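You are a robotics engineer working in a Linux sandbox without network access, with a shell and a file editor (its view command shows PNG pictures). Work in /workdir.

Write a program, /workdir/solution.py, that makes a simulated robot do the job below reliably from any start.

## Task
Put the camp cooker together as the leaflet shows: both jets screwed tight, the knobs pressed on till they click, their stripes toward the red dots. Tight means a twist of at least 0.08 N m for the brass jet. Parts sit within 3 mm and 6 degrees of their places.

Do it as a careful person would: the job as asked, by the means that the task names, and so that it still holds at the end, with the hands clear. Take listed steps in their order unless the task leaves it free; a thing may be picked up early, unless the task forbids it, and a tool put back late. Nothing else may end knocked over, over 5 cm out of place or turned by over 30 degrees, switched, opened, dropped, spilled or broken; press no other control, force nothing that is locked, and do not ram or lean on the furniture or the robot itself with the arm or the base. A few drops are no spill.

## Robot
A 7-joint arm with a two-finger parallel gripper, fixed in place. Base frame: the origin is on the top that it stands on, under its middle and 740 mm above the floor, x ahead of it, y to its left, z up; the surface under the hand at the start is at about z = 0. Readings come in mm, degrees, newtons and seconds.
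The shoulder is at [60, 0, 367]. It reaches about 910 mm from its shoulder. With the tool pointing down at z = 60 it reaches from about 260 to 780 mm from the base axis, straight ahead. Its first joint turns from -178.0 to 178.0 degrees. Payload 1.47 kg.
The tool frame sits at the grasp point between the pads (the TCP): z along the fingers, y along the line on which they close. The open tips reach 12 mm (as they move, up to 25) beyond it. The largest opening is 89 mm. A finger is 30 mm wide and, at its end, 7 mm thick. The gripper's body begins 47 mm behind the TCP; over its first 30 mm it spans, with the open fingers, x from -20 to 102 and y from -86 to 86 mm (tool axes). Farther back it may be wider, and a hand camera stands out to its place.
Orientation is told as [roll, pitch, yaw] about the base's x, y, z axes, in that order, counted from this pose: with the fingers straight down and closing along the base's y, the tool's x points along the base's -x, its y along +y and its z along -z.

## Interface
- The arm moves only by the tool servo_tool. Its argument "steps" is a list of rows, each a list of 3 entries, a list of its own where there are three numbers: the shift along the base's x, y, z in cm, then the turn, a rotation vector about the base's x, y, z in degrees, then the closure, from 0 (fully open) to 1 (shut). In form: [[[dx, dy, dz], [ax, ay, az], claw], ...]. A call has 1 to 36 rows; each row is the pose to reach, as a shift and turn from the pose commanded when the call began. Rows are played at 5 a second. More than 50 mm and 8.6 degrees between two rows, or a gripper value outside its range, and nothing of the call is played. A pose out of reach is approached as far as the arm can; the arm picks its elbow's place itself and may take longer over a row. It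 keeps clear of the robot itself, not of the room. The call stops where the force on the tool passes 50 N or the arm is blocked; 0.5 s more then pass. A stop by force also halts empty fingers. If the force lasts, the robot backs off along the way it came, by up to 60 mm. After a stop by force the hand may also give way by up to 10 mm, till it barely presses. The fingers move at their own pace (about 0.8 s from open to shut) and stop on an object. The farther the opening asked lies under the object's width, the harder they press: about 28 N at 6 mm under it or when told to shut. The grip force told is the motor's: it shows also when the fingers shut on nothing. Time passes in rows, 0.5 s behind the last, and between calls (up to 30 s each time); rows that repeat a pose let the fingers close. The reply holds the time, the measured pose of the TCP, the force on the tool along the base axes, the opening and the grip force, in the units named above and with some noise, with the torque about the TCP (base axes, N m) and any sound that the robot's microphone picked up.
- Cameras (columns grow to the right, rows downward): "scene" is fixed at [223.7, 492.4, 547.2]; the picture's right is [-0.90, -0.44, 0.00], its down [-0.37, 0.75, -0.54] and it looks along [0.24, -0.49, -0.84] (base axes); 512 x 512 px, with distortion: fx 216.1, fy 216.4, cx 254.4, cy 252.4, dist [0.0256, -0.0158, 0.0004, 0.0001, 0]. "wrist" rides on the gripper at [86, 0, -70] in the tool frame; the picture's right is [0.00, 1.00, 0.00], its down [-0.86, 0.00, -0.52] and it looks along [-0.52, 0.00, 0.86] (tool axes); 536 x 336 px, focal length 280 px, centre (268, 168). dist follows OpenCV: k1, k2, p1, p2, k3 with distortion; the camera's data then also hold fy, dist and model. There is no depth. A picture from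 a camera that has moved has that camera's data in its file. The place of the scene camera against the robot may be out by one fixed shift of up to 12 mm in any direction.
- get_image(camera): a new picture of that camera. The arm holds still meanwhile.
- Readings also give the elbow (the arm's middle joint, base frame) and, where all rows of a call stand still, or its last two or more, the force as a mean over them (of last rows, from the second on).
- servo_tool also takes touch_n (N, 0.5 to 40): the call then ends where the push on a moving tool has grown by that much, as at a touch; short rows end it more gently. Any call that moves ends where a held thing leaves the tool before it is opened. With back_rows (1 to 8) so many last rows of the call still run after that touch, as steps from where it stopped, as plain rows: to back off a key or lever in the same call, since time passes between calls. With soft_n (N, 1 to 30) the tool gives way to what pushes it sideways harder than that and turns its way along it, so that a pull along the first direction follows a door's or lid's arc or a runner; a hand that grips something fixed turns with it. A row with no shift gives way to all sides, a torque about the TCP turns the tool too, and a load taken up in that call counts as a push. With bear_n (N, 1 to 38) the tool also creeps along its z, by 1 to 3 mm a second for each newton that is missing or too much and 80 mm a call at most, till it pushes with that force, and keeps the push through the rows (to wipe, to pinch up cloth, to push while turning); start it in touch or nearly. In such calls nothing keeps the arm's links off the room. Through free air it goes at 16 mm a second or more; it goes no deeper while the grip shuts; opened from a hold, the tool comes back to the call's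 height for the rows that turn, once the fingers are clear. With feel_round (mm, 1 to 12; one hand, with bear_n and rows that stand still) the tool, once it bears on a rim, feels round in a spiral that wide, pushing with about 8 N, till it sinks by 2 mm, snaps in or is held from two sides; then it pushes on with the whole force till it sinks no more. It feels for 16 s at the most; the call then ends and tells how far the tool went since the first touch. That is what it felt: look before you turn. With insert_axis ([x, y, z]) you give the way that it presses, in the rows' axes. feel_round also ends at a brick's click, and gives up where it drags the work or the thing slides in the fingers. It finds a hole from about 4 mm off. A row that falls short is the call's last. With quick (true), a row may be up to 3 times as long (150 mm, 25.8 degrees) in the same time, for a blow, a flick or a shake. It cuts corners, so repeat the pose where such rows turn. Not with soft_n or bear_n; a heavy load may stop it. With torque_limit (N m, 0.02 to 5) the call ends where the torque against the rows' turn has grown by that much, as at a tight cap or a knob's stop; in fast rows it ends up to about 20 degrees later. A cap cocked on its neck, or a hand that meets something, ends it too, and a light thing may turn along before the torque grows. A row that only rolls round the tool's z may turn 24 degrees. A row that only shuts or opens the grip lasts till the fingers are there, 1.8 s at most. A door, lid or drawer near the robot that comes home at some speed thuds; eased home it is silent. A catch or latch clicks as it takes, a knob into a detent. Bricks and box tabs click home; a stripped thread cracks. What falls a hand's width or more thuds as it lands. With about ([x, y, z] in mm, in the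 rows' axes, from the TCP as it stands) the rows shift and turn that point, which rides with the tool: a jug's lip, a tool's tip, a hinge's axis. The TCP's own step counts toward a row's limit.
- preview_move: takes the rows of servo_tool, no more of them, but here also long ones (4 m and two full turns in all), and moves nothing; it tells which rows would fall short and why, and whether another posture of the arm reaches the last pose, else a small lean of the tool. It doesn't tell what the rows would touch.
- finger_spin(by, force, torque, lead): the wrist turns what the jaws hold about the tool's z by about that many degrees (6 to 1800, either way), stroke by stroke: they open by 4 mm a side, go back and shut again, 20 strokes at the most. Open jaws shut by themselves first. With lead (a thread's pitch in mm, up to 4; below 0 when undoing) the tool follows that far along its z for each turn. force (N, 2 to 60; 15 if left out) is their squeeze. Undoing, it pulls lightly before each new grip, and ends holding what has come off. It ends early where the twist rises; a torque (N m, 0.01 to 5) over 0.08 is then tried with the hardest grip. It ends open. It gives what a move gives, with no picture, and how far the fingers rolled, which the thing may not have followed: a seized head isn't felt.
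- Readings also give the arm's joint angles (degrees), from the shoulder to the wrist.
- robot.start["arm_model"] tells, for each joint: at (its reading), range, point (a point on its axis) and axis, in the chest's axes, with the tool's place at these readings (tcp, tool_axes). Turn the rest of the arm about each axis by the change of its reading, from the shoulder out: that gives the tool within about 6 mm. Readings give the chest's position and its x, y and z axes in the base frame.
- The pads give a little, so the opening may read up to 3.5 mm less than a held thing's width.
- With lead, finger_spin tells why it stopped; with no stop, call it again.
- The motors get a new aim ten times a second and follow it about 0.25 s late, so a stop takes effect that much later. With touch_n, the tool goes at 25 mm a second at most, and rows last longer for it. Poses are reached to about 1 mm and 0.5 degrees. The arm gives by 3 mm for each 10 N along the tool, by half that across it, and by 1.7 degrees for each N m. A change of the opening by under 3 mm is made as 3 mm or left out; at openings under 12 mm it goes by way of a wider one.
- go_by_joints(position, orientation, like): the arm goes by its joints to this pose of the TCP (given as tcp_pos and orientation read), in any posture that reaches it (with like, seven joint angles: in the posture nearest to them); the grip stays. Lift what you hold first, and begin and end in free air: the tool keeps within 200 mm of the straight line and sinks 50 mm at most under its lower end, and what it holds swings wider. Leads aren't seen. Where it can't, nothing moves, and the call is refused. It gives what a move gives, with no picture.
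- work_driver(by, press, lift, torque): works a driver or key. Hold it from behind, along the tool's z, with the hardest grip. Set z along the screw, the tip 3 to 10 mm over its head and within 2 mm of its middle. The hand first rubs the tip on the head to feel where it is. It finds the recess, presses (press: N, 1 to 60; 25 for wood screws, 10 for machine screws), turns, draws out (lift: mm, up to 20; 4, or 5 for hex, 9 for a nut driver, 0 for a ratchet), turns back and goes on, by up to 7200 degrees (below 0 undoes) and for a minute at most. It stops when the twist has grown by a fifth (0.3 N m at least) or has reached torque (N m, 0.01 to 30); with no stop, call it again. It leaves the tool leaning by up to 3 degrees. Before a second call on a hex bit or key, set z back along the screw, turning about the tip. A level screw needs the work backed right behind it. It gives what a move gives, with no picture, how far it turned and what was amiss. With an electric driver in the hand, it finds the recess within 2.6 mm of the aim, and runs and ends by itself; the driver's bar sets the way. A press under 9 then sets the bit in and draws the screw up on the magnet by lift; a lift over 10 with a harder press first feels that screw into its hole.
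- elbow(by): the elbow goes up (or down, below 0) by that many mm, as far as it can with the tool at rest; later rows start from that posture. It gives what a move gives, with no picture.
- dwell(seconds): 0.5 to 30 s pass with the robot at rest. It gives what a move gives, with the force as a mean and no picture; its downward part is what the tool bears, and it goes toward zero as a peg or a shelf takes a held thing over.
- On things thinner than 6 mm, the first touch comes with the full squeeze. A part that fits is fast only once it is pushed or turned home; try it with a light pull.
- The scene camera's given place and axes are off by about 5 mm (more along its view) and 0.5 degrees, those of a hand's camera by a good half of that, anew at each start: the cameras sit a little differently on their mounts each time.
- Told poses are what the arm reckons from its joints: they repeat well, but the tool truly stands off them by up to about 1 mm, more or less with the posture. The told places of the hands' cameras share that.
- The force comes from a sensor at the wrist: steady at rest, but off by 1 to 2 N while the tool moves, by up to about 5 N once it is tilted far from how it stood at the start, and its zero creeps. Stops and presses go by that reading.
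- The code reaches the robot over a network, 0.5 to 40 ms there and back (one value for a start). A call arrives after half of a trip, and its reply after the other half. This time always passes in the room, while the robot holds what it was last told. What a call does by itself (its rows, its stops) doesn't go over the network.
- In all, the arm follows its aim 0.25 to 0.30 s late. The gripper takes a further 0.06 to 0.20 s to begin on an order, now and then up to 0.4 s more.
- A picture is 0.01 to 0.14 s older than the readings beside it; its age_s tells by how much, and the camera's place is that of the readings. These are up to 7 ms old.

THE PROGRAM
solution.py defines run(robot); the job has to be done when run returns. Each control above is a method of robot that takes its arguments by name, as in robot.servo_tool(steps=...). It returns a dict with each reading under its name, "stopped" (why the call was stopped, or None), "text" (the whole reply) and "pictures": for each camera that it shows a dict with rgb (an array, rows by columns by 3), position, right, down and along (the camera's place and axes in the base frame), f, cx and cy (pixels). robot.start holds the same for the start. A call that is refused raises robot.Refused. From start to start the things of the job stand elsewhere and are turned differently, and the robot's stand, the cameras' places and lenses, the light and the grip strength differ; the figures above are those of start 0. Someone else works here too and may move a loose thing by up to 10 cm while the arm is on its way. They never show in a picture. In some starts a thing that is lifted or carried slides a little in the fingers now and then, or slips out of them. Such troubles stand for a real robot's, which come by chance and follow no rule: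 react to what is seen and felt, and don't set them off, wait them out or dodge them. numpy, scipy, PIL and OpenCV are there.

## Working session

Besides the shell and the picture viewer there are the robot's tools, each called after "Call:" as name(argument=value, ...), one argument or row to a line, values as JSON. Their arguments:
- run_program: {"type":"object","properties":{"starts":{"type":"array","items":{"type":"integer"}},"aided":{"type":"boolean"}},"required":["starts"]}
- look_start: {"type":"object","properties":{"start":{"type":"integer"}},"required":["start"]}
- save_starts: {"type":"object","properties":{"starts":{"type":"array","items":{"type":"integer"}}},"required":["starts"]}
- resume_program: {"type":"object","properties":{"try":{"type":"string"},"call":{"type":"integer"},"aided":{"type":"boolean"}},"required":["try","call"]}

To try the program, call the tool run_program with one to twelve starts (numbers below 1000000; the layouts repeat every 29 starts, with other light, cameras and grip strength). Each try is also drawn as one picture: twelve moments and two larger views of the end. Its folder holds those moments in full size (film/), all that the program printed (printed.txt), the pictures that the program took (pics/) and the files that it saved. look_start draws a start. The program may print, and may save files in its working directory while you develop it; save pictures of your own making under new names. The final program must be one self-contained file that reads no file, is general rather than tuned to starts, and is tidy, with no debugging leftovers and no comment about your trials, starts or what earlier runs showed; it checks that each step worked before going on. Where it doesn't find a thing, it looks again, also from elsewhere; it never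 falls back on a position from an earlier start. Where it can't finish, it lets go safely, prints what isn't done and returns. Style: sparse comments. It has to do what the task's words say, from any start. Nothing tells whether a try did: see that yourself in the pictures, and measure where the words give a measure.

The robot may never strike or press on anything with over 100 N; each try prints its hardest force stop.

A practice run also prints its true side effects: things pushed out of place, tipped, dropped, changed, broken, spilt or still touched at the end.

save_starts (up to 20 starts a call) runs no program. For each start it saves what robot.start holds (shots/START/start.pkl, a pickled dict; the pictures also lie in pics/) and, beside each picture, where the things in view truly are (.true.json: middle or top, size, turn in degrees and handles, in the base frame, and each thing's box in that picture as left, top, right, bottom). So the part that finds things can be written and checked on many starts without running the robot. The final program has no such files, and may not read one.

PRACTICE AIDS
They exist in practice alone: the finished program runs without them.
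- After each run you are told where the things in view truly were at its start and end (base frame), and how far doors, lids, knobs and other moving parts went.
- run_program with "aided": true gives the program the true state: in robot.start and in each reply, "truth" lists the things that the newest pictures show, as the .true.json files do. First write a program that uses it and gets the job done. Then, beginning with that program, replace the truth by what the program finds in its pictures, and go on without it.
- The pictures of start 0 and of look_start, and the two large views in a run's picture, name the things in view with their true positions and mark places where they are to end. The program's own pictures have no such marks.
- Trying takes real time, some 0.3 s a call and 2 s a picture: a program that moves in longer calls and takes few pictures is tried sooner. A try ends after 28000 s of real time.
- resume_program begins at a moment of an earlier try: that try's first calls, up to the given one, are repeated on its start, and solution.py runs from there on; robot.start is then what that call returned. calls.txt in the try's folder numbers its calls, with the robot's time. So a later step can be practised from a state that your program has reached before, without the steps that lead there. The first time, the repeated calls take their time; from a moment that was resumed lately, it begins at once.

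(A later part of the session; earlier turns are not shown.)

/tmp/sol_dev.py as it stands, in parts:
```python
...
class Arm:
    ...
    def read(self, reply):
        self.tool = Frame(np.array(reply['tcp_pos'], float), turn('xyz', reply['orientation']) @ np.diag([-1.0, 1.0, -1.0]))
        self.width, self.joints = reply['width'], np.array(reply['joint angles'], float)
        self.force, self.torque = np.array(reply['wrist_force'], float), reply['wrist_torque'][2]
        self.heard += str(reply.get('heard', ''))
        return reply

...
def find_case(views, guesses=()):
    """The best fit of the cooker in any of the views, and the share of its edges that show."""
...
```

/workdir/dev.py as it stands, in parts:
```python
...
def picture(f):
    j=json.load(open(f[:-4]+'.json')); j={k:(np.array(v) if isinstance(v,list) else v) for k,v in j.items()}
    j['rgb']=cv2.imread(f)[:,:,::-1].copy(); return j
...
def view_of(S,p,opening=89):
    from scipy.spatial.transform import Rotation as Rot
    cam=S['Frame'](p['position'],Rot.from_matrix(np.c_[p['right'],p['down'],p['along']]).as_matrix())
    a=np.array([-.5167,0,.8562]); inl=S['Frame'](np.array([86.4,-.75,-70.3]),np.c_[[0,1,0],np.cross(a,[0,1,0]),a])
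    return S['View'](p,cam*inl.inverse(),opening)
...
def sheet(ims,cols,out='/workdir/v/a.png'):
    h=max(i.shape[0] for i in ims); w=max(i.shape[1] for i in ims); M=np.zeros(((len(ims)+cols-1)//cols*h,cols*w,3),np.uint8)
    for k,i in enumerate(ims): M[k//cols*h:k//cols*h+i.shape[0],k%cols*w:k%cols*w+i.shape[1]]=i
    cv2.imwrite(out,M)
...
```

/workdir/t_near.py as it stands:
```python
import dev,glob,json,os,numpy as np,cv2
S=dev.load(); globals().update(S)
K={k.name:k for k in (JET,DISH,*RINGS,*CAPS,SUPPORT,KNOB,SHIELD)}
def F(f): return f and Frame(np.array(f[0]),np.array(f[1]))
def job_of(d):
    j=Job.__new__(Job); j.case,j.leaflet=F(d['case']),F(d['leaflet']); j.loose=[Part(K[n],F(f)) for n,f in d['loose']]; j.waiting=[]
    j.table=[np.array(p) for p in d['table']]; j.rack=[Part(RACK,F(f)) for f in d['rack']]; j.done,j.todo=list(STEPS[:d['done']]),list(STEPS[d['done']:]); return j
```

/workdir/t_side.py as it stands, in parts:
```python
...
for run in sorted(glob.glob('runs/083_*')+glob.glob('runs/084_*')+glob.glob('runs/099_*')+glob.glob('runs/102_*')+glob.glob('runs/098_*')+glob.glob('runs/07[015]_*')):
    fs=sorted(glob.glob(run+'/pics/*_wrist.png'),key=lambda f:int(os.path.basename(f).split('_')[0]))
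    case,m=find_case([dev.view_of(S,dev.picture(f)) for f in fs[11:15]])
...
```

Call:
run_program(
  starts=[171,172,173,174,175,176,177,178,179,180],
)

```text
start 171: the program ran to its end; ended at 1035 s after 483 calls; force stops 0; side effects: none; picture: runs/123_start171/film.png
truly, at the start (base frame, mm): cooker case middle [305.0, 35.0, 39.0], turned -92.0 degrees; drip dish middle [79.0, 433.0, 7.0], turned 100.0 degrees; large burner ring middle [599.0, -296.0, 17.0], turned -106.0 degrees; large burner cap middle [173.0, -252.0, 8.0], turned -113.0 degrees; pan support middle [116.0, 288.0, 31.0], turned 173.0 degrees; drip dish middle [459.0, -207.0, 7.0], turned -91.0 degrees; small burner ring middle [286.0, -322.0, 17.0], turned 61.0 degrees; small burner cap middle [200.0, -339.0, 8.0], turned -11.0 degrees; pan support middle [442.0, -398.0, 31.0], turned 2.0 degrees; wind shield middle [387.0, 388.0, 49.0], turned -107.0 degrees; wind shield middle [427.0, 375.0, 49.0], turned -107.0 degrees; wind shield middle [468.0, 363.0, 49.0], turned -107.0 degrees; wind shield middle [508.0, 350.0, 49.0], turned -107.0 degrees; brass jet middle [260.0, -184.0, 7.0], turned -126.0 degrees; gas knob middle [205.0, -423.0, 13.0], turned -52.0 degrees; brass jet middle [436.0, -304.0, 7.0], turned -56.0 degrees
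truly, at the end (base frame, mm): cooker case middle [304.0, 35.0, 39.0], turned -92.0 degrees; drip dish middle [319.0, 121.0, 62.0], turned 29.0 degrees; large burner ring middle [319.0, 121.0, 74.0], turned -68.0 degrees; large burner cap middle [319.0, 121.0, 93.0], turned -16.0 degrees; pan support middle [319.0, 121.0, 86.0], turned 88.0 degrees; drip dish middle [314.0, -39.0, 62.0], turned -74.0 degrees; small burner ring middle [314.0, -39.0, 74.0], turned 99.0 degrees; small burner cap middle [314.0, -39.0, 93.0], turned 47.0 degrees; pan support middle [314.0, -38.0, 86.0], turned 88.0 degrees; wind shield middle [318.0, 200.0, 98.0], turned 178.0 degrees; wind shield middle [399.0, 115.0, 98.0], turned -92.0 degrees; wind shield middle [398.0, -37.0, 98.0], turned 88.0 degrees; wind shield middle [308.0, -118.0, 98.0], turned 178.0 degrees; gas knob middle [225.0, 124.0, 70.0], turned -92.0 degrees; gas knob middle [220.0, -36.0, 70.0], turned -92.0 degrees; cooker leaflet middle [633.0, 7.0, 133.0], turned -94.0 degrees

start 172: the program ran to its end; ended at 1045 s after 498 calls; force stops 0; side effects: none; picture: runs/123_start172/film.png
truly, at the start (base frame, mm): cooker case middle [350.0, 156.0, 39.0], turned -97.0 degrees; drip dish middle [104.0, 613.0, 7.0], turned 5.0 degrees; large burner ring middle [376.0, -326.0, 17.0], turned -159.0 degrees; large burner cap middle [124.0, -206.0, 8.0], turned -99.0 degrees; pan support middle [143.0, 287.0, 31.0], turned 179.0 degrees; drip dish middle [433.0, -133.0, 7.0], turned -91.0 degrees; small burner ring middle [316.0, -205.0, 17.0], turned -87.0 degrees; small burner cap middle [195.0, -92.0, 8.0], turned -117.0 degrees; pan support middle [544.0, -278.0, 31.0], turned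 -28.0 degrees; wind shield middle [295.0, 467.0, 49.0], turned -101.0 degrees; wind shield middle [336.0, 459.0, 49.0], turned -101.0 degrees; wind shield middle [377.0, 451.0, 49.0], turned -101.0 degrees; wind shield middle [419.0, 444.0, 49.0], turned -101.0 degrees; gas knob middle [578.0, -131.0, 13.0], turned -40.0 degrees; gas knob middle [304.0, -97.0, 13.0], turned 80.0 degrees; cooker leaflet middle [645.0, 154.0, 133.0], turned -89.0 degrees
truly, at the end (base frame, mm): cooker case middle [350.0, 156.0, 39.0], turned -97.0 degrees; drip dish middle [373.0, 241.0, 62.0], turned -72.0 degrees; large burner ring middle [373.0, 241.0, 74.0], turned -76.0 degrees; large burner cap middle [373.0, 241.0, 93.0], turned 4.0 degrees; pan support middle [353.0, 82.0, 86.0], turned 83.0 degrees; drip dish middle [352.0, 82.0, 62.0], turned -58.0 degrees; small burner ring middle [353.0, 82.0, 74.0], turned -35.0 degrees; small burner cap middle [353.0, 82.0, 93.0], turned -74.0 degrees; pan support middle [373.0, 241.0, 86.0], turned 83.0 degrees; wind shield middle [379.0, 320.0, 98.0], turned 173.0 degrees; wind shield middle [454.0, 226.0, 98.0], turned -97.0 degrees; wind shield middle [434.0, 76.0, 98.0], turned -97.0 degrees; wind shield middle [339.0, 6.0, 98.0], turned 173.0 degrees; gas knob middle [259.0, 94.0, 70.0], turned -97.0 degrees; gas knob middle [280.0, 253.0, 70.0], turned -97.0 degrees; cooker leaflet middle [645.0, 154.0, 133.0], turned -89.0 degrees

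start 173: the program ran to its end; ended at 1053 s after 525 calls; force stops 0; side effects: none; picture: runs/123_start173/film.png
truly, at the start (base frame, mm): cooker case middle [291.0, 99.0, 39.0], turned -91.0 degrees; drip dish middle [133.0, 493.0, 7.0], turned 88.0 degrees; large burner ring middle [175.0, -157.0, 17.0], turned -145.0 degrees; large burner cap middle [248.0, -371.0, 8.0], turned 151.0 degrees; pan support middle [77.0, 326.0, 31.0], turned -112.0 degrees; drip dish middle [397.0, -178.0, 7.0], turned -158.0 degrees; small burner ring middle [356.0, -386.0, 17.0], turned -162.0 degrees; pan support middle [462.0, -316.0, 31.0], turned 27.0 degrees; wind shield middle [359.0, 472.0, 49.0], turned -128.0 degrees; wind shield middle [392.0, 446.0, 49.0], turned -128.0 degrees; wind shield middle [425.0, 420.0, 49.0], turned -128.0 degrees; wind shield middle [458.0, 394.0, 49.0], turned -128.0 degrees; brass jet middle [292.0, -275.0, 7.0], turned -41.0 degrees; gas knob middle [146.0, -280.0, 13.0], turned 123.0 degrees; brass jet middle [374.0, -297.0, 7.0], turned 37.0 degrees; gas knob middle [85.0, -276.0, 13.0], turned 122.0 degrees
truly, at the end (base frame, mm): cooker case middle [290.0, 99.0, 39.0], turned -91.0 degrees; drip dish middle [303.0, 185.0, 62.0], turned 18.0 degrees; large burner ring middle [303.0, 185.0, 74.0], turned -55.0 degrees; large burner cap middle [303.0, 185.0, 93.0], turned -110.0 degrees; pan support middle [304.0, 186.0, 86.0], turned 179.0 degrees; drip dish middle [301.0, 25.0, 62.0], turned -129.0 degrees; small burner ring middle [301.0, 26.0, 74.0], turned -103.0 degrees; small burner cap middle [302.0, 26.0, 93.0], turned -74.0 degrees; pan support middle [302.0, 26.0, 86.0], turned 89.0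 degrees; wind shield middle [297.0, -55.0, 98.0], turned 179.0 degrees; wind shield middle [383.0, 28.0, 98.0], turned -91.0 degrees; wind shield middle [301.0, 266.0, 98.0], turned 179.0 degrees; wind shield middle [385.0, 181.0, 98.0], turned -91.0 degrees; gas knob middle [207.0, 26.0, 70.0], turned -91.0 degrees; gas knob middle [209.0, 186.0, 70.0], turned -91.0 degrees; cooker leaflet middle [578.0, 106.0, 133.0], turned -92.0 degrees

start 174: the program ran to its end; ended at 1270 s after 638 calls; force stops 0; side effects: none; picture: runs/123_start174/film.png
truly, at the start (base frame, mm): cooker case middle [272.0, 111.0, 39.0], turned -98.0 degrees; drip dish middle [69.0, 416.0, 7.0], turned -103.0 degrees; large burner ring middle [509.0, -414.0, 17.0], turned 88.0 degrees; large burner cap middle [179.0, -181.0, 8.0], turned -58.0 degrees; pan support middle [220.0, 365.0, 31.0], turned -90.0 degrees; drip dish middle [446.0, -167.0, 7.0], turned -93.0 degrees; small burner ring middle [342.0, -170.0, 17.0], turned -148.0 degrees; small burner cap middle [138.0, -302.0, 8.0], turned -93.0 degrees; pan support middle [463.0, -285.0, 31.0], turned 87.0 degrees; wind shield middle [400.0, 400.0, 49.0], turned -80.0 degrees; wind shield middle [442.0, 407.0, 49.0], turned -80.0 degrees; wind shield middle [483.0, 414.0, 49.0], turned -80.0 degrees; wind shield middle [524.0, 421.0, 49.0], turned -80.0 degrees; gas knob middle [264.0, -158.0, 13.0], turned -134.0 degrees; gas knob middle [448.0, 61.0, 13.0], turned 176.0 degrees; cooker leaflet middle [655.0, 72.0, 133.0], turned -85.0 degrees
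truly, at the end (base frame, mm): cooker case middle [262.0, 114.0, 39.0], turned -95.0 degrees; drip dish middle [266.0, 40.0, 62.0], turned 162.0 degrees; large burner ring middle [282.0, 200.0, 74.0], turned 172.0 degrees; large burner cap middle [282.0, 200.0, 93.0], turned 46.0 degrees; pan support middle [283.0, 200.0, 86.0], turned -96.0 degrees; drip dish middle [281.0, 200.0, 62.0], turned 4.0 degrees; small burner ring middle [267.0, 40.0, 74.0], turned -104.0 degrees; small burner cap middle [267.0, 40.0, 93.0], turned 2.0 degrees; pan support middle [267.0, 41.0, 86.0], turned 84.0 degrees; wind shield middle [362.0, 189.0, 98.0], turned -95.0 degrees; wind shield middle [349.0, 37.0, 98.0], turned -95.0 degrees; wind shield middle [255.0, -39.0, 98.0], turned 175.0 degrees; wind shield middle [286.0, 279.0, 98.0], turned 175.0 degrees; gas knob middle [189.0, 209.0, 70.0], turned -95.0 degrees; gas knob middle [173.0, 49.0, 70.0], turned -95.0 degrees
Trying again: the drip dish does not go into its seat

start 175: the program ran to its end; ended at 1049 s after 514 calls; force stops 0; side effects: none; picture: runs/123_start175/film.png
truly, at the start (base frame, mm): cooker case middle [351.0, 59.0, 39.0], turned -107.0 degrees; drip dish middle [312.0, 543.0, 7.0], turned 102.0 degrees; large burner ring middle [315.0, -477.0, 17.0], turned -54.0 degrees; large burner cap middle [165.0, -400.0, 8.0], turned -10.0 degrees; pan support middle [62.0, 320.0, 31.0], turned -16.0 degrees; drip dish middle [435.0, -272.0, 7.0], turned -112.0 degrees; small burner ring middle [247.0, -222.0, 17.0], turned 168.0 degrees; small burner cap middle [254.0, -380.0, 8.0], turned 148.0 degrees; pan support middle [450.0, -444.0, 31.0], turned 154.0 degrees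; wind shield middle [244.0, 368.0, 49.0], turned -94.0 degrees; wind shield middle [286.0, 365.0, 49.0], turned -94.0 degrees; wind shield middle [328.0, 362.0, 49.0], turned -94.0 degrees; wind shield middle [370.0, 359.0, 49.0], turned -94.0 degrees; gas knob middle [22.0, -282.0, 13.0], turned -66.0 degrees; brass jet middle [311.0, -296.0, 7.0], turned 131.0 degrees; gas knob middle [540.0, -293.0, 13.0], turned 34.0 degrees
truly, at the end (base frame, mm): cooker case middle [351.0, 59.0, 39.0], turned -107.0 degrees; drip dish middle [387.0, 138.0, 62.0], turned 35.0 degrees; large burner ring middle [388.0, 139.0, 74.0], turned 29.0 degrees; large burner cap middle [388.0, 140.0, 93.0], turned 92.0 degrees; pan support middle [387.0, 139.0, 86.0], turned -107.0 degrees; drip dish middle [341.0, -14.0, 62.0], turned -81.0 degrees; small burner ring middle [341.0, -14.0, 74.0], turned -149.0 degrees; small burner cap middle [341.0, -14.0, 93.0], turned -159.0 degrees; pan support middle [341.0, -14.0, 86.0], turned 163.0 degrees; wind shield middle [407.0, 217.0, 98.0], turned 163.0 degrees; wind shield middle [464.0, 111.0, 98.0], turned -106.0 degrees; wind shield middle [422.0, -34.0, 98.0], turned -107.0 degrees; wind shield middle [315.0, -90.0, 98.0], turned 163.0 degrees; gas knob middle [297.0, 166.0, 70.0], turned -107.0 degrees; gas knob middle [251.0, 13.0, 70.0], turned -107.0 degrees; cooker leaflet middle [641.0, 10.0, 133.0], turned -89.0 degrees

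start 176: the program ran to its end; ended at 1043 s after 480 calls; force stops 0; side effects: none; picture: runs/123_start176/film.png
truly, at the start (base frame, mm): cooker case middle [282.0, 26.0, 39.0], turned -95.0 degrees; drip dish middle [253.0, 495.0, 7.0], turned -72.0 degrees; large burner ring middle [72.0, -192.0, 17.0], turned -31.0 degrees; large burner cap middle [244.0, -416.0, 8.0], turned 52.0 degrees; pan support middle [156.0, 308.0, 31.0], turned 157.0 degrees; drip dish middle [428.0, -238.0, 7.0], turned -77.0 degrees; small burner ring middle [337.0, -281.0, 17.0], turned -89.0 degrees; small burner cap middle [170.0, -241.0, 8.0], turned 169.0 degrees; pan support middle [478.0, -408.0, 31.0], turned -92.0 degrees; wind shield middle [394.0, 342.0, 49.0], turned -87.0 degrees; wind shield middle [436.0, 344.0, 49.0], turned -87.0 degrees; wind shield middle [478.0, 346.0, 49.0], turned -87.0 degrees; wind shield middle [520.0, 348.0, 49.0], turned -87.0 degrees; brass jet middle [346.0, -191.0, 7.0], turned -21.0 degrees; gas knob middle [467.0, -121.0, 13.0], turned -47.0 degrees; brass jet middle [489.0, -326.0, 7.0], turned 168.0 degrees
truly, at the end (base frame, mm): cooker case middle [282.0, 26.0, 39.0], turned -94.0 degrees; drip dish middle [289.0, -47.0, 62.0], turned -148.0 degrees; large burner ring middle [300.0, 113.0, 74.0], turned 84.0 degrees; large burner cap middle [300.0, 112.0, 93.0], turned 147.0 degrees; pan support middle [301.0, 112.0, 86.0], turned 86.0 degrees; drip dish middle [301.0, 112.0, 62.0], turned -32.0 degrees; small burner ring middle [287.0, -47.0, 74.0], turned -53.0 degrees; small burner cap middle [287.0, -48.0, 93.0], turned -135.0 degrees; pan support middle [288.0, -48.0, 86.0], turned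 -94.0 degrees; wind shield middle [302.0, 192.0, 98.0], turned 176.0 degrees; wind shield middle [370.0, -50.0, 98.0], turned 86.0 degrees; wind shield middle [277.0, -127.0, 98.0], turned 176.0 degrees; wind shield middle [381.0, 103.0, 98.0], turned -94.0 degrees; gas knob middle [207.0, 119.0, 70.0], turned -95.0 degrees; gas knob middle [194.0, -40.0, 70.0], turned -94.0 degrees; cooker leaflet middle [662.0, 14.0, 133.0], turned -96.0 degrees

start 177: the program ran to its end; ended at 1039 s after 511 calls; force stops 0; side effects: none; picture: runs/123_start177/film.png
truly, at the start (base frame, mm): cooker case middle [377.0, 146.0, 39.0], turned -97.0 degrees; drip dish middle [277.0, 563.0, 7.0], turned -166.0 degrees; large burner ring middle [397.0, -220.0, 17.0], turned -149.0 degrees; large burner cap middle [230.0, -324.0, 8.0], turned -14.0 degrees; pan support middle [70.0, 367.0, 31.0], turned 130.0 degrees; drip dish middle [593.0, -209.0, 7.0], turned 106.0 degrees; small burner ring middle [217.0, -209.0, 17.0], turned 101.0 degrees; small burner cap middle [278.0, -125.0, 8.0], turned -67.0 degrees; pan support middle [460.0, -361.0, 31.0], turned 35.0 degrees; wind shield middle [370.0, 492.0, 49.0], turned -88.0 degrees; wind shield middle [412.0, 493.0, 49.0], turned -88.0 degrees; wind shield middle [454.0, 495.0, 49.0], turned -88.0 degrees; wind shield middle [496.0, 496.0, 49.0], turned -88.0 degrees; brass jet middle [210.0, -10.0, 7.0], turned -108.0 degrees; gas knob middle [416.0, -83.0, 13.0], turned 5.0 degrees; brass jet middle [371.0, -120.0, 7.0], turned -3.0 degrees
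truly, at the end (base frame, mm): cooker case middle [377.0, 146.0, 39.0], turned -97.0 degrees; drip dish middle [380.0, 72.0, 62.0], turned 128.0 degrees; large burner ring middle [399.0, 231.0, 74.0], turned -85.0 degrees; large burner cap middle [400.0, 230.0, 93.0], turned 79.0 degrees; pan support middle [379.0, 71.0, 86.0], turned -7.0 degrees; drip dish middle [399.0, 230.0, 62.0], turned 140.0 degrees; small burner ring middle [380.0, 72.0, 74.0], turned 165.0 degrees; small burner cap middle [381.0, 72.0, 93.0], turned -23.0 degrees; pan support middle [399.0, 231.0, 86.0], turned 83.0 degrees; wind shield middle [479.0, 217.0, 98.0], turned -97.0 degrees; wind shield middle [460.0, 65.0, 98.0], turned -97.0 degrees; wind shield middle [366.0, -7.0, 98.0], turned 174.0 degrees; wind shield middle [404.0, 311.0, 98.0], turned 173.0 degrees; gas knob middle [305.0, 242.0, 70.0], turned -96.0 degrees; gas knob middle [286.0, 83.0, 70.0], turned -97.0 degrees; cooker leaflet middle [650.0, 112.0, 133.0], turned -96.0 degrees

start 178: the program ran to its end; ended at 1731 s after 803 calls; force stops 0; side effects: none; picture: runs/123_start178/film.png
truly, at the start (base frame, mm): cooker case middle [282.0, 174.0, 39.0], turned -101.0 degrees; drip dish middle [77.0, 551.0, 7.0], turned -175.0 degrees; large burner ring middle [437.0, -289.0, 17.0], turned -109.0 degrees; large burner cap middle [324.0, -318.0, 8.0], turned -120.0 degrees; pan support middle [210.0, 455.0, 31.0], turned -58.0 degrees; drip dish middle [463.0, -97.0, 7.0], turned -82.0 degrees; small burner ring middle [308.0, -142.0, 17.0], turned -98.0 degrees; small burner cap middle [621.0, -93.0, 8.0], turned -82.0 degrees; pan support middle [581.0, -261.0, 31.0], turned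 -139.0 degrees; wind shield middle [364.0, 471.0, 49.0], turned -88.0 degrees; wind shield middle [406.0, 472.0, 49.0], turned -88.0 degrees; wind shield middle [448.0, 473.0, 49.0], turned -88.0 degrees; wind shield middle [490.0, 474.0, 49.0], turned -88.0 degrees; brass jet middle [467.0, 120.0, 7.0], turned -27.0 degrees; gas knob middle [221.0, -55.0, 13.0], turned 162.0 degrees; brass jet middle [479.0, 30.0, 7.0], turned -156.0 degrees
truly, at the end (base frame, mm): cooker case middle [282.0, 174.0, 39.0], turned -101.0 degrees; drip dish middle [280.0, 99.0, 62.0], turned 101.0 degrees; large burner ring middle [310.0, 257.0, 74.0], turned -20.0 degrees; large burner cap middle [310.0, 258.0, 93.0], turned -21.0 degrees; pan support middle [279.0, 100.0, 86.0], turned -101.0 degrees; drip dish middle [310.0, 257.0, 62.0], turned -3.0 degrees; small burner ring middle [280.0, 100.0, 74.0], turned -41.0 degrees; small burner cap middle [280.0, 99.0, 93.0], turned 57.0 degrees; pan support middle [310.0, 257.0, 86.0], turned -11.0 degrees; wind shield middle [361.0, 89.0, 98.0], turned -101.0 degrees; wind shield middle [260.0, 22.0, 98.0], turned 169.0 degrees; wind shield middle [390.0, 238.0, 98.0], turned -101.0 degrees; wind shield middle [322.0, 338.0, 98.0], turned 169.0 degrees; gas knob middle [187.0, 118.0, 70.0], turned -101.0 degrees; gas knob middle [218.0, 275.0, 70.0], turned -101.0 degrees
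Trying again: stopped in row 6: the held thing left the tool; the commanded pose is now the measured one
Trying again: stopped in row 4: the held thing left the tool; the commanded pose is now the measured one
Trying again: stopped in row 17: the held thing left the tool; the commanded pose is now the measured one
Trying again: the wind shield does not seem to sit in its place

start 179: the program ran to its end; ended at 1082 s after 523 calls; force stops 0; side effects: none; picture: runs/123_start179/film.png
truly, at the start (base frame, mm): cooker case middle [277.0, 30.0, 39.0], turned -86.0 degrees; drip dish middle [176.0, 494.0, 7.0], turned 35.0 degrees; large burner ring middle [176.0, -433.0, 17.0], turned 87.0 degrees; large burner cap middle [522.0, -309.0, 8.0], turned -93.0 degrees; pan support middle [95.0, 298.0, 31.0], turned 49.0 degrees; drip dish middle [473.0, -113.0, 7.0], turned -86.0 degrees; small burner ring middle [342.0, -461.0, 17.0], turned -40.0 degrees; small burner cap middle [236.0, -268.0, 8.0], turned 124.0 degrees; pan support middle [424.0, -335.0, 31.0], turned -80.0 degrees; wind shield middle [344.0, 358.0, 49.0], turned -107.0 degrees; wind shield middle [384.0, 345.0, 49.0], turned -107.0 degrees; wind shield middle [424.0, 333.0, 49.0], turned -107.0 degrees; wind shield middle [464.0, 320.0, 49.0], turned -107.0 degrees; brass jet middle [359.0, -185.0, 7.0], turned -76.0 degrees; gas knob middle [536.0, -386.0, 13.0], turned 122.0 degrees; brass jet middle [51.0, -283.0, 7.0], turned -147.0 degrees
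truly, at the end (base frame, mm): cooker case middle [277.0, 30.0, 39.0], turned -86.0 degrees; drip dish middle [283.0, 118.0, 62.0], turned -21.0 degrees; large burner ring middle [282.0, 118.0, 74.0], turned -179.0 degrees; large burner cap middle [282.0, 118.0, 93.0], turned -48.0 degrees; pan support middle [282.0, 117.0, 86.0], turned 4.0 degrees; drip dish middle [295.0, -42.0, 62.0], turned -62.0 degrees; small burner ring middle [295.0, -42.0, 74.0], turned 15.0 degrees; small burner cap middle [295.0, -42.0, 93.0], turned 179.0 degrees; pan support middle [295.0, -42.0, 86.0], turned 4.0 degrees; wind shield middle [271.0, 195.0, 98.0], turned -176.0 degrees; wind shield middle [376.0, -31.0, 98.0], turned 95.0 degrees; wind shield middle [297.0, -120.0, 98.0], turned -176.0 degrees; wind shield middle [364.0, 119.0, 98.0], turned -86.0 degrees; gas knob middle [188.0, 111.0, 70.0], turned -85.0 degrees; gas knob middle [201.0, -49.0, 70.0], turned -86.0 degrees; cooker leaflet middle [661.0, 37.0, 133.0], turned -97.0 degrees
Trying again: something is in the way of the drip dish

start 180: the program ran to its end; ended at 1109 s after 536 calls; force stops 0; side effects: none; picture: runs/123_start180/film.png
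truly, at the start (base frame, mm): cooker case middle [273.0, 56.0, 39.0], turned -94.0 degrees; drip dish middle [93.0, 538.0, 7.0], turned -42.0 degrees; large burner ring middle [377.0, -439.0, 17.0], turned 21.0 degrees; large burner cap middle [313.0, -333.0, 8.0], turned -173.0 degrees; pan support middle [176.0, 374.0, 31.0], turned -38.0 degrees; drip dish middle [447.0, -288.0, 7.0], turned 63.0 degrees; small burner ring middle [352.0, -180.0, 17.0], turned -170.0 degrees; pan support middle [607.0, -329.0, 31.0], turned -20.0 degrees; wind shield middle [327.0, 334.0, 49.0], turned -58.0 degrees; wind shield middle [363.0, 356.0, 49.0], turned -58.0 degrees; wind shield middle [398.0, 379.0, 49.0], turned -58.0 degrees; wind shield middle [434.0, 401.0, 49.0], turned -58.0 degrees; gas knob middle [273.0, -169.0, 13.0], turned -104.0 degrees; gas knob middle [286.0, -237.0, 13.0], turned 110.0 degrees; cooker leaflet middle [614.0, 109.0, 133.0], turned -85.0 degrees
truly, at the end (base frame, mm): cooker case middle [272.0, 56.0, 39.0], turned -94.0 degrees; drip dish middle [279.0, -17.0, 62.0], turned -138.0 degrees; large burner ring middle [290.0, 143.0, 74.0], turned 108.0 degrees; large burner cap middle [291.0, 142.0, 93.0], turned -87.0 degrees; pan support middle [280.0, -17.0, 86.0], turned -94.0 degrees; drip dish middle [290.0, 142.0, 62.0], turned 108.0 degrees; small burner ring middle [280.0, -17.0, 74.0], turned -140.0 degrees; small burner cap middle [280.0, -17.0, 93.0], turned 160.0 degrees; pan support middle [290.0, 143.0, 86.0], turned -4.0 degrees; wind shield middle [292.0, 222.0, 98.0], turned 176.0 degrees; wind shield middle [360.0, -19.0, 98.0], turned -94.0 degrees; wind shield middle [271.0, -97.0, 98.0], turned 176.0 degrees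; wind shield middle [372.0, 132.0, 98.0], turned -94.0 degrees; gas knob middle [197.0, 149.0, 70.0], turned -94.0 degrees; gas knob middle [186.0, -11.0, 70.0], turned -94.0 degrees; cooker leaflet middle [614.0, 109.0, 133.0], turned -85.0 degrees
Trying again: stopped in row 4: the held thing left the tool; the commanded pose is now the measured one
```

```bash
cd /workdir; cat > /tmp/chk.py <<'E'
import numpy as np
from scipy.optimize import least_squares
# order: left burner x4 (dish, ring, cap, support), right x4, knobs L,R, shields L,BL,BR,R
D={171:[(319,121)]*4+[(314,-39)]*3+[(314,-38),(225,124),(220,-36),(318,200),(399,115),(398,-37),(308,-118)],
172:[(373,241)]*4+[(352,82)]+[(353,82)]*3+[(280,253),(259,94),(379,320),(454,226),(434,76),(339,6)],
173:[(303,185)]*3+[(304,186),(301,25),(301,26),(302,26),(302,26),(209,186),(207,26),(301,266),(385,181),(383,28),(297,-55)],
174:[(281,200),(282,200),(282,200),(283,200),(266,40),(267,40),(267,40),(267,41),(189,209),(173,49),(286,279),(362,189),(349,37),(255,-39)],
175:[(387,138),(388,139),(388,140),(387,139)]+[(341,-14)]*4+[(297,166),(251,13),(407,217),(464,111),(422,-34),(315,-90)],
176:[(301,112),(300,113),(300,112),(301,112),(289,-47),(287,-47),(287,-48),(288,-48),(207,119),(194,-40),(302,192),(381,103),(370,-50),(277,-127)],
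177:[(399,230),(399,231),(400,230),(399,231),(380,72),(380,72),(381,72),(379,71),(305,242),(286,83),(404,311),(479,217),(460,65),(366,-7)],
178:[(310,257),(310,257),(310,258),(310,257),(280,99),(280,100),(280,99),(279,100),(218,275),(187,118),(322,338),(390,238),(361,89),(260,22)],
179:[(283,118),(282,118),(282,118),(282,117)]+[(295,-42)]*4+[(188,111),(201,-49),(271,195),(364,119),(376,-31),(297,-120)],
180:[(290,142),(290,143),(291,142),(290,143),(279,-17)]+[(280,-17)]*3+[(197,149),(186,-11),(292,222),(372,132),(360,-19),(271,-97)]}
N=np.array([(-80,9.1)]*4+[(80,9.1)]*4+[(-80,-85),(80,-85),(-159.9,5.1),(-75.9,91),(75.9,91),(159.9,5.1)])
for k,P in D.items():
    P=np.array(P,float)
    def res(x):
        c,s=np.cos(x[2]),np.sin(x[2]); return (P-x[:2])@np.array([[c,-s],[s,c]])-N
    x=least_squares(lambda x:res(x)[:10].ravel(),[*P[:8].mean(0),-1.6]).x; e=np.linalg.norm(res(x),axis=1)
    print(k,'yaw %.1f'%np.degrees(x[2]),'burner/knob max %.1f'%e[:10].max(),'shields',e[10:].round(1),res(x)[10+e[10:].argmax()].round(1))
E
python3 /tmp/chk.py; sed -n 1,400p runs/123_start174/calls.txt | awk '{print $3}' | uniq -c | awk '$1>12 || $2=="finger_spin"' | head; ls runs/123_start174/pics/*.png | xargs -n1 basename | sort -n | tr '\n' ' ' | sed 's/_wrist.png//g'; grep -n "def lower" -A34 src/h_job.py
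```

```text
171 yaw -91.8 burner/knob max 0.8 shields [1.2 1.8 2.  0.7] [-0.4  2. ]
172 yaw -97.3 burner/knob max 0.7 shields [0.7 0.4 0.5 2.6] [-2.6  0.1]
173 yaw -90.6 burner/knob max 1.1 shields [1.2 0.5 0.8 0.6] [-0.7  1. ]
174 yaw -95.5 burner/knob max 1.1 shields [0.7 1.7 0.4 0.3] [-1.1 -1.3]
175 yaw -106.8 burner/knob max 1.2 shields [0.5 0.7 1.4 1.1] [-0.3  1.3]
176 yaw -94.5 burner/knob max 1.3 shields [0.8 1.7 0.3 0.6] [-1.4 -0.9]
177 yaw -96.9 burner/knob max 1.2 shields [0.9 1.  1.9 0.3] [ 1.2 -1.6]
178 yaw -101.0 burner/knob max 1.0 shields [1.9 0.7 0.7 0.6] [-1.9  0.3]
179 yaw -85.5 burner/knob max 0.8 shields [2.3 1.1 0.3 1.7] [ 2.  -1.2]
180 yaw -93.8 burner/knob max 0.8 shields [0.6 1.1 1.9 0.7] [ 0.7 -1.7]
    400 s
000_scene.png 000 006 009 013 016 020 023 027 031 034 038 044 050 055 063 071 077 088 132 137 144 178 183 189 274 278 282 286 288 291 294 296 300 305 312 318 323 328 334 340 345 350 358 364 369 374 378 385 390 395 404 411 420 425 432 439 444 449 452 458 464 470 474 480 485 490 501 514 519 525 544 550 554 565 567 575 578 589 591 599 603 614 617 623 630 641 648 654 660 666 672 675 679 683 348:    def lower(self, pose):
349-        """Lowers the held part into its seat; where it catches, tries the likeliest offset not yet tried."""
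350-        arm, kind = self.arm, self.load.kind
351-        R = turn('z', pose.heading)
352-        likely = np.exp(-0.5 * ((OFFSETS / [1.5, 2.5 if kind is SHIELD else 1.2, 1]) ** 2).sum(1))
353-        height = kind.entry + 7
354-        for _ in range(16):
355-            aim = shifted(pose, R @ OFFSETS[likely.argmax()])
356-            arm.line(raised(aim, height))
357-            caught = self.sink(aim)
358-            if caught < min(kind.entry / 2, 5 + kind.sag):
359-                return
360-            reached = (arm.tool.p - pose.p) @ R
361-            likely *= 1 - 0.9 * np.exp(-0.5 * (((OFFSETS - reached) / [0.8, 1.5 if kind is SHIELD else 0.8, np.inf]) ** 2).sum(1))
362-            height = max(caught, kind.entry) + 3
363-            arm.follow([raised(arm.pose, height - caught)])
364-        raise Trouble(f'the {kind.name} does not go into its seat')
365-
366-    def thread(self, pose):
367-        """Feels the held part onto its stud or spindle."""
368-        arm, kind = self.arm, self.load.kind
369-        for offset in ((0, 0), (3, 0), (-3, 0), (0, 3), (0, -3)):
370-            arm.line(shifted(pose, turn('z', pose.heading) @ [*offset, kind.entry + 4]), 8)
371-            found = arm.feel()
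372-            if not self.holding():
373-                raise Trouble(f'the {kind.name} slipped out of the fingers')
374-            aside, height = np.linalg.norm((arm.tool.p - pose.p)[:2]), arm.tool.p[2] - pose.p[2]
375-            if found and aside < 5.5 and -4 < height < 5.5 or arm.touch(raised(arm.pose, kind.entry + 4 - height), 1.5, 8):
376-                return
377-        raise Trouble(f'the {kind.name} does not go onto its seat')
378-
379-    def screw(self, place):
380-        """Grips the jet by its top, so that the fingertips stay off the burner as it goes down."""
381-        arm, self.load, self.astray = self.arm, None, place.p
382-
```

View /workdir/runs/123_start174/film.png

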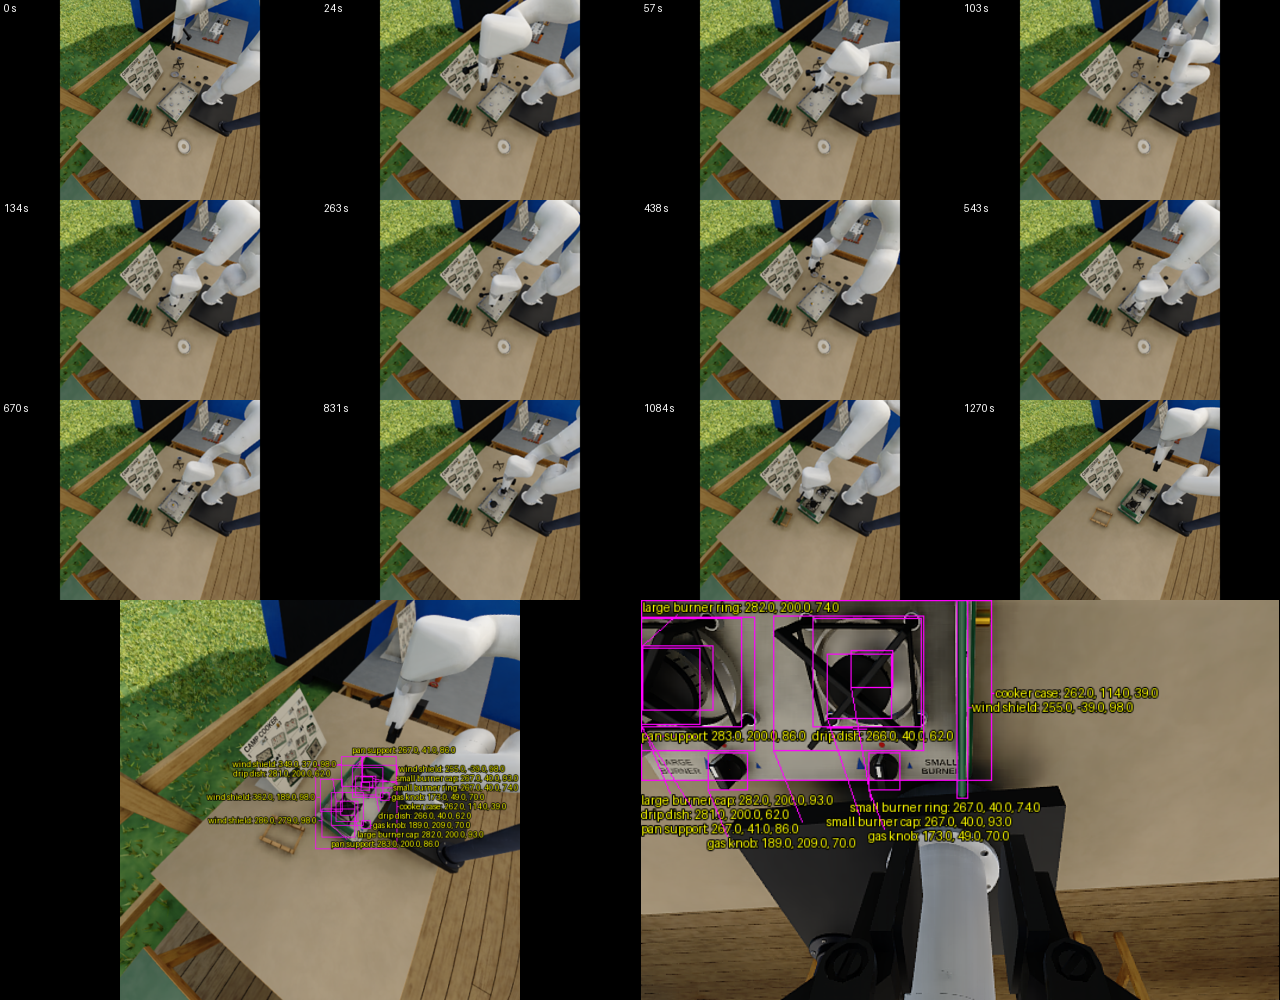

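View /workdir/runs/123_start178/film.png

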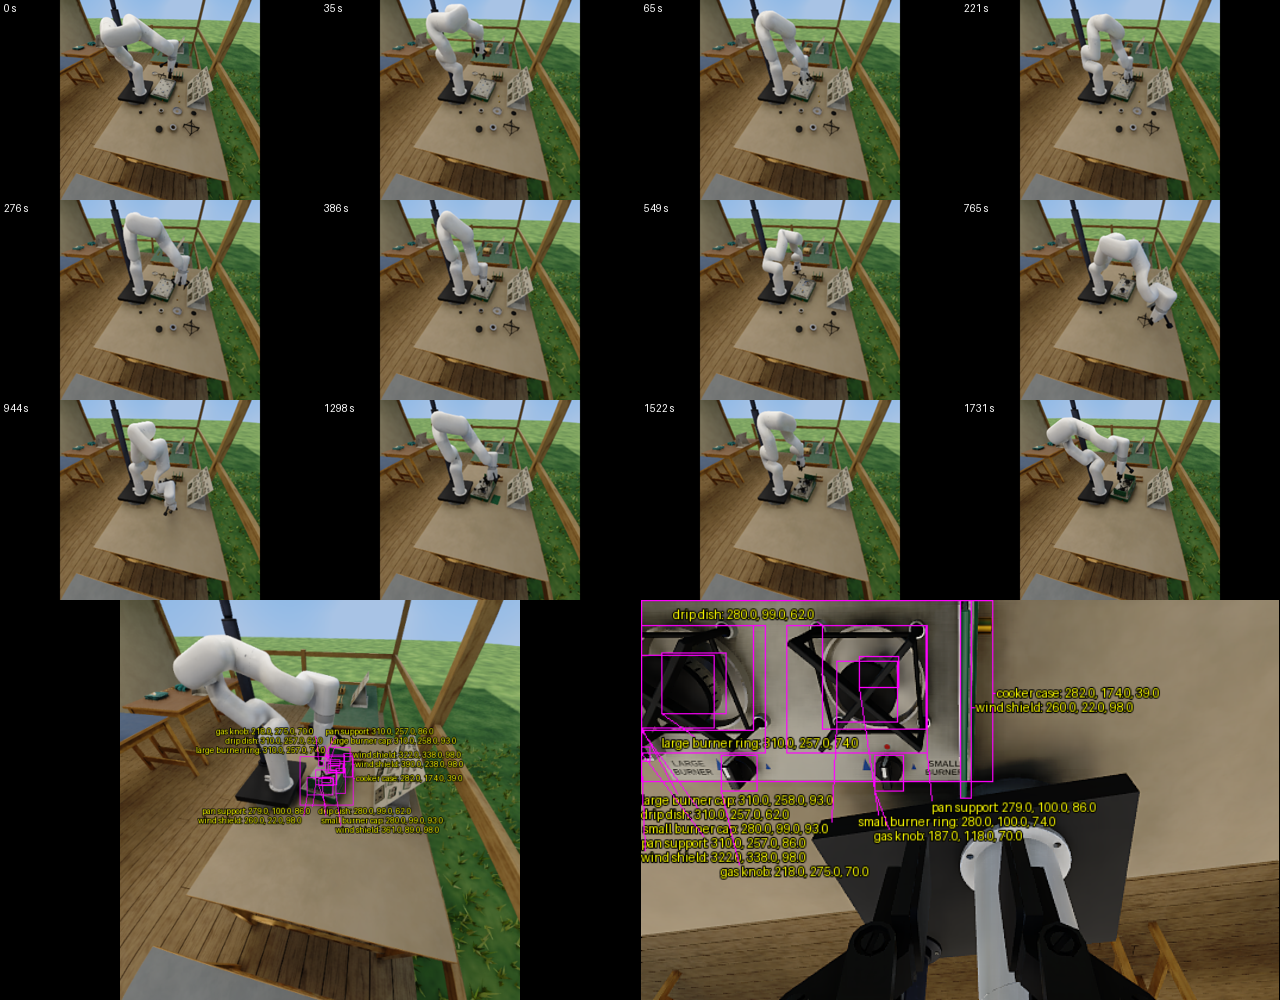

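```bash
cd /workdir && cat > /tmp/m.py <<'E'
import sys; sys.path.insert(0,'/workdir')
import dev,cv2,numpy as np
ims=[]
for a in sys.argv[3:]:
    r,cs=a.split(':')
    for c in cs.split(','):
        im=cv2.imread(f'/workdir/runs/{r}/pics/{int(c):03d}_wrist.png'); im=(255*(im/255)**.75).astype(np.uint8); k=float(sys.argv[2]); im=cv2.resize(im,None,fx=k,fy=k,interpolation=cv2.INTER_CUBIC); cv2.putText(im,r+' '+c,(4,14),0,.45,(0,0,255),1); ims.append(im)
dev.sheet(ims,int(sys.argv[1]))
E
python3 /tmp/m.py 3 0.9 123_start174:178,183,189,274,296,300; ls runs/123_start178/pics/*.png | xargs -n1 basename | sort -n | tr '\n' ' ' | sed 's/_wrist.png//g'; echo; grep get_image runs/123_start178/calls.txt | awk '$2>1000{printf "%s:%d ",$1,$2}'; echo; awk '$1>=165 && $1<=262 {printf "%s:%d:%s ",$1,$2,substr($4,1,3)}' runs/123_start174/calls.txt; grep -n "def sink" -A16 src/h_job.py
```

```text
000_scene.png 000 006 009 013 016 020 023 027 031 034 038 044 050 055 061 065 071 077 106 112 118 124 128 132 157 164 168 172 177 182 192 218 223 230 236 240 245 254 256 258 262 267 272 276 282 288 293 300 306 313 318 324 330 337 342 349 355 361 366 372 378 384 386 391 397 403 405 411 415 421 431 437 447 452 463 475 480 490 496 502 505 507 509 531 533 535 540 545 550 560 569 577 581 591 594 602 605 615 617 626 630 646 652 657 661 667 669 674 678 681 693 700 702 705 730 735 737 739 761 767 789 792 800 807 827 833 839 842 844 850 853 
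490:1039 492:1044 494:1047 498:1055 503:1081 508:1087 518:1108 526:1121 534:1135 538:1144 548:1167 550:1170 558:1184 561:1192 571:1215 573:1220 581:1234 585:1248 601:1271 607:1279 612:1286 616:1291 621:1299 623:1326 628:1334 632:1339 635:1346 646:1392 653:1401 655:1404 658:1411 682:1478 687:1485 689:1489 691:1496 710:1572 714:1583 735:1617 738:1623 746:1637 753:1655 772:1687 778:1696 784:1705 787:1710 789:1713 795:1722 798:1728 
165:459:ser 166:460:ser 167:461:ser 168:463:ser 169:464:ser 170:465:ser 171:467:ser 172:467:ser 173:468:ser 174:470:ser 175:471:ser 176:473:ser 177:473:ser 178:474:ser 179:477:ser 180:477:ser 181:478:ser 182:481:ser 183:481:ser 184:482:ser 185:485:ser 186:486:ser 187:487:ser 188:489:ser 189:490:ser 190:491:ser 191:493:ser 192:494:ser 193:496:ser 194:497:ser 195:498:ser 196:499:ser 197:500:ser 198:501:ser 199:503:ser 200:503:ser 201:504:ser 202:507:ser 203:507:ser 204:508:ser 205:511:ser 206:512:ser 207:513:ser 208:514:ser 209:515:ser 210:518:ser 211:518:ser 212:519:ser 213:522:ser 214:523:ser 215:524:ser 216:526:ser 217:527:ser 218:528:ser 219:531:ser 220:531:ser 221:532:ser 222:535:ser 223:536:ser 224:537:ser 225:538:ser 226:539:ser 227:540:ser 228:541:ser 229:542:ser 230:544:ser 231:545:ser 232:545:ser 233:546:ser 234:550:ser 235:554:ser 236:555:go_ 237:555:ser 238:559:ser 239:560:ser 240:561:ser 241:563:ser 242:564:ser 243:569:ser 244:569:get 245:573:ser 246:575:ser 247:575:get 248:577:ser 249:579:go_ 250:579:ser 251:579:get 252:586:ser 253:587:go_ 254:588:ser 255:588:get 256:594:ser 257:594:get 258:598:ser 259:601:ser 260:601:get 261:604:ser 262:604:get 335:    def sink(self, aim):
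336-        """Goes down till the held part rests, giving way to a sloping mouth; returns the tool's height over the aim."""
337-        arm, calm = self.arm, self.arm.force
338-        for _ in range(5):
339-            if not arm.touch(raised(aim, -6), 1.0, 3.0):
340-                raise Trouble(f'the {self.load.kind.name} meets nothing at its seat')
341-            height, push = arm.tool.p[2] - aim.p[2], (arm.force - calm) * [1, 1, 0]
342-            if not 2 < height < self.load.kind.entry - 1.2 or np.linalg.norm(push) < 0.7:
343-                break
344-            aim = aim._replace(p=arm.tool.p - height * UP + 0.8 * push / np.linalg.norm(push))
345-            arm.follow([raised(aim, height)] * 2)
346-        return height
347-
348-    def lower(self, pose):
349-        """Lowers the held part into its seat; where it catches, tries the likeliest offset not yet tried."""
350-        arm, kind = self.arm, self.load.kind
351-        R = turn('z', pose.heading)
```

View /workdir/v/a.png

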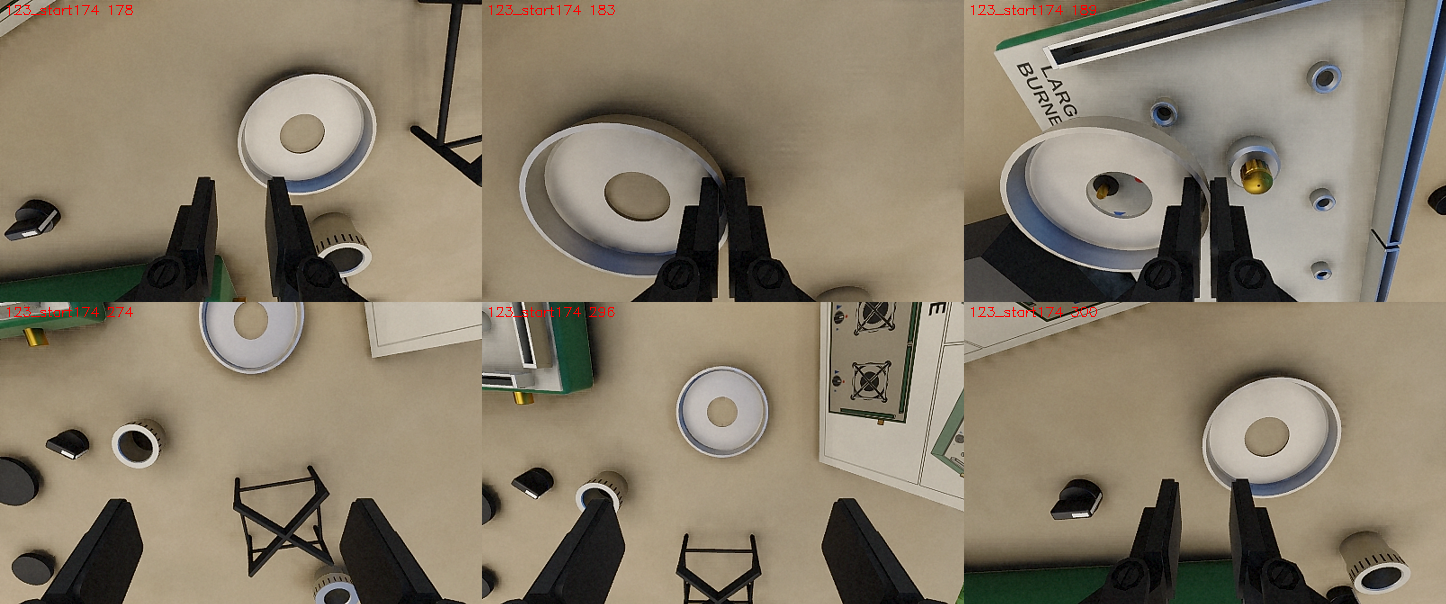

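```bash
cd /workdir && ls runs/123_start174/film; cat > /tmp/c.py <<'E'
import sys; sys.path.insert(0,'/workdir')
import os; os.chdir('/workdir')
exec(open('t_near.py').read())
for c in (44,55,88,144,189,312,318,334,340,358):
    p=dev.picture(f'runs/123_start174/pics/{c:03d}_wrist.png'); v=dev.view_of(S,p,15)
    f,m=find_case([v]); print(c,'tool',v.tool.p.round(),'case',f and (f.p.round(),round(f.yaw,1)),round(m,2))
E
python3 /tmp/c.py; awk '$1>=60 && $1<=160 && ($4!="servo_tool") {printf "%s:%d:%s ",$1,$2,substr($4,1,6)}' runs/123_start174/calls.txt; python3 /tmp/m.py 3 0.9 123_start174:88,144,189,312,318,340; sed -n '/def screw/,/def seat/p' src/h_job.py
```

```text
00_0s.png
01_24s.png
02_57s.png
03_103s.png
04_134s.png
05_263s.png
06_438s.png
07_543s.png
08_670s.png
09_831s.png
10_1084s.png
11_1270s.png
44 tool [287. 108. 231.] case (array([273., 120.,   5.]), np.float64(-98.3)) 0.53
55 tool [297. 131. 190.] case (array([279., 121.,   4.]), np.float64(-98.3)) 0.61
88 tool [297. 195. 125.] case (array([278., 121.,   5.]), np.float64(-98.4)) 0.44
144 tool [279.  38. 125.] case None 0.0
189 tool [256. 209. 118.] case (array([289., 269.,  -0.]), np.float64(-0.2)) 0.06
312 tool [256. 209. 118.] case (array([266., 125.,   4.]), np.float64(-95.2)) 0.35
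318 tool [241. 213. 135.] case (array([266., 125.,   5.]), np.float64(-95.3)) 0.44
334 tool [271.  83. 118.] case (array([262., 126.,   1.]), np.float64(-95.4)) 0.18
340 tool [270.  82. 135.] case (array([270., 122.,   5.]), np.float64(-95.4)) 0.49
358 tool [282. 200. 131.] case None 0.0
63:108:get_im 67:119:go_by_ 70:125:go_by_ 72:125:get_im 77:185:finger 80:236:finger 83:249:finger 105:275:go_by_ 108:279:go_by_ 110:280:get_im 115:285:get_im 119:295:go_by_ 121:296:get_im 126:353:finger 129:411:finger 152:438:get_im 157:443:get_im     def screw(self, place):
        """Grips the jet by its top, so that the fingertips stay off the burner as it goes down."""
        arm, self.load, self.astray = self.arm, None, place.p

        def open_at(tips):
            arm.jaws(25)
            arm.line(Pose(np.array([*arm.pose.p[:2], place.p[2] + tips + finger_reach(16)]), arm.pose.heading, 0.0))

        for tips in (9, 7.5, 6.5, 6.5, 6.5):
            open_at(tips)
            reply = arm.read(self.robot.finger_spin(by=720, lead=1.0, torque=0.12))
            arm.aim, arm.claw = arm.tool, 1 - arm.width / 89
            if 'twist' in (reply['stopped'] or ''):
                open_at(5.5)
                if self.tighten() > 1.25 * TIGHT:
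                    self.note_done()
                    arm.jaws(34)
                    return arm.follow(rise(arm.pose, arm.pose.p[2] + 40))
        raise Trouble('the jet does not get tight')

    def tighten(self):
        """Turns the jet on in small steps, and returns the greatest twist that it bore at rest."""
        arm, borne = self.arm, 0.0
        arm.line(arm.pose._replace(heading=arm.pose.heading + max(0.0, -60 - twist(arm.pose))))
        pose, calm = arm.pose, arm.torque
        arm.jaws(0)
        for angle in np.arange(1.5, 100, 1.5):
            stopped = arm.play([pose._replace(heading=pose.heading - angle)] * 2)
            borne = max(borne, arm.torque - calm)
            if stopped or borne > 1.8 * TIGHT:
                break
        return borne

    def press(self):
        """Presses the knob on; if no click was heard, a light pull tells whether it is fast."""
        arm, pose = self.arm, self.arm.pose
        for depth in range(1, 20):
            if 'snap' in arm.heard or arm.force[2] > 41 or arm.play([raised(pose, -depth)]):
                break
        arm.line(pose, 4)
        if 'snap' not in arm.heard and not arm.touch(raised(pose, 8), 1, 6):
            raise Trouble('the knob does not click')

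    def note_done(self):
        self.done.append(self.todo.pop(0))
        self.astray = None

    def seat(self, plan, seat):
```

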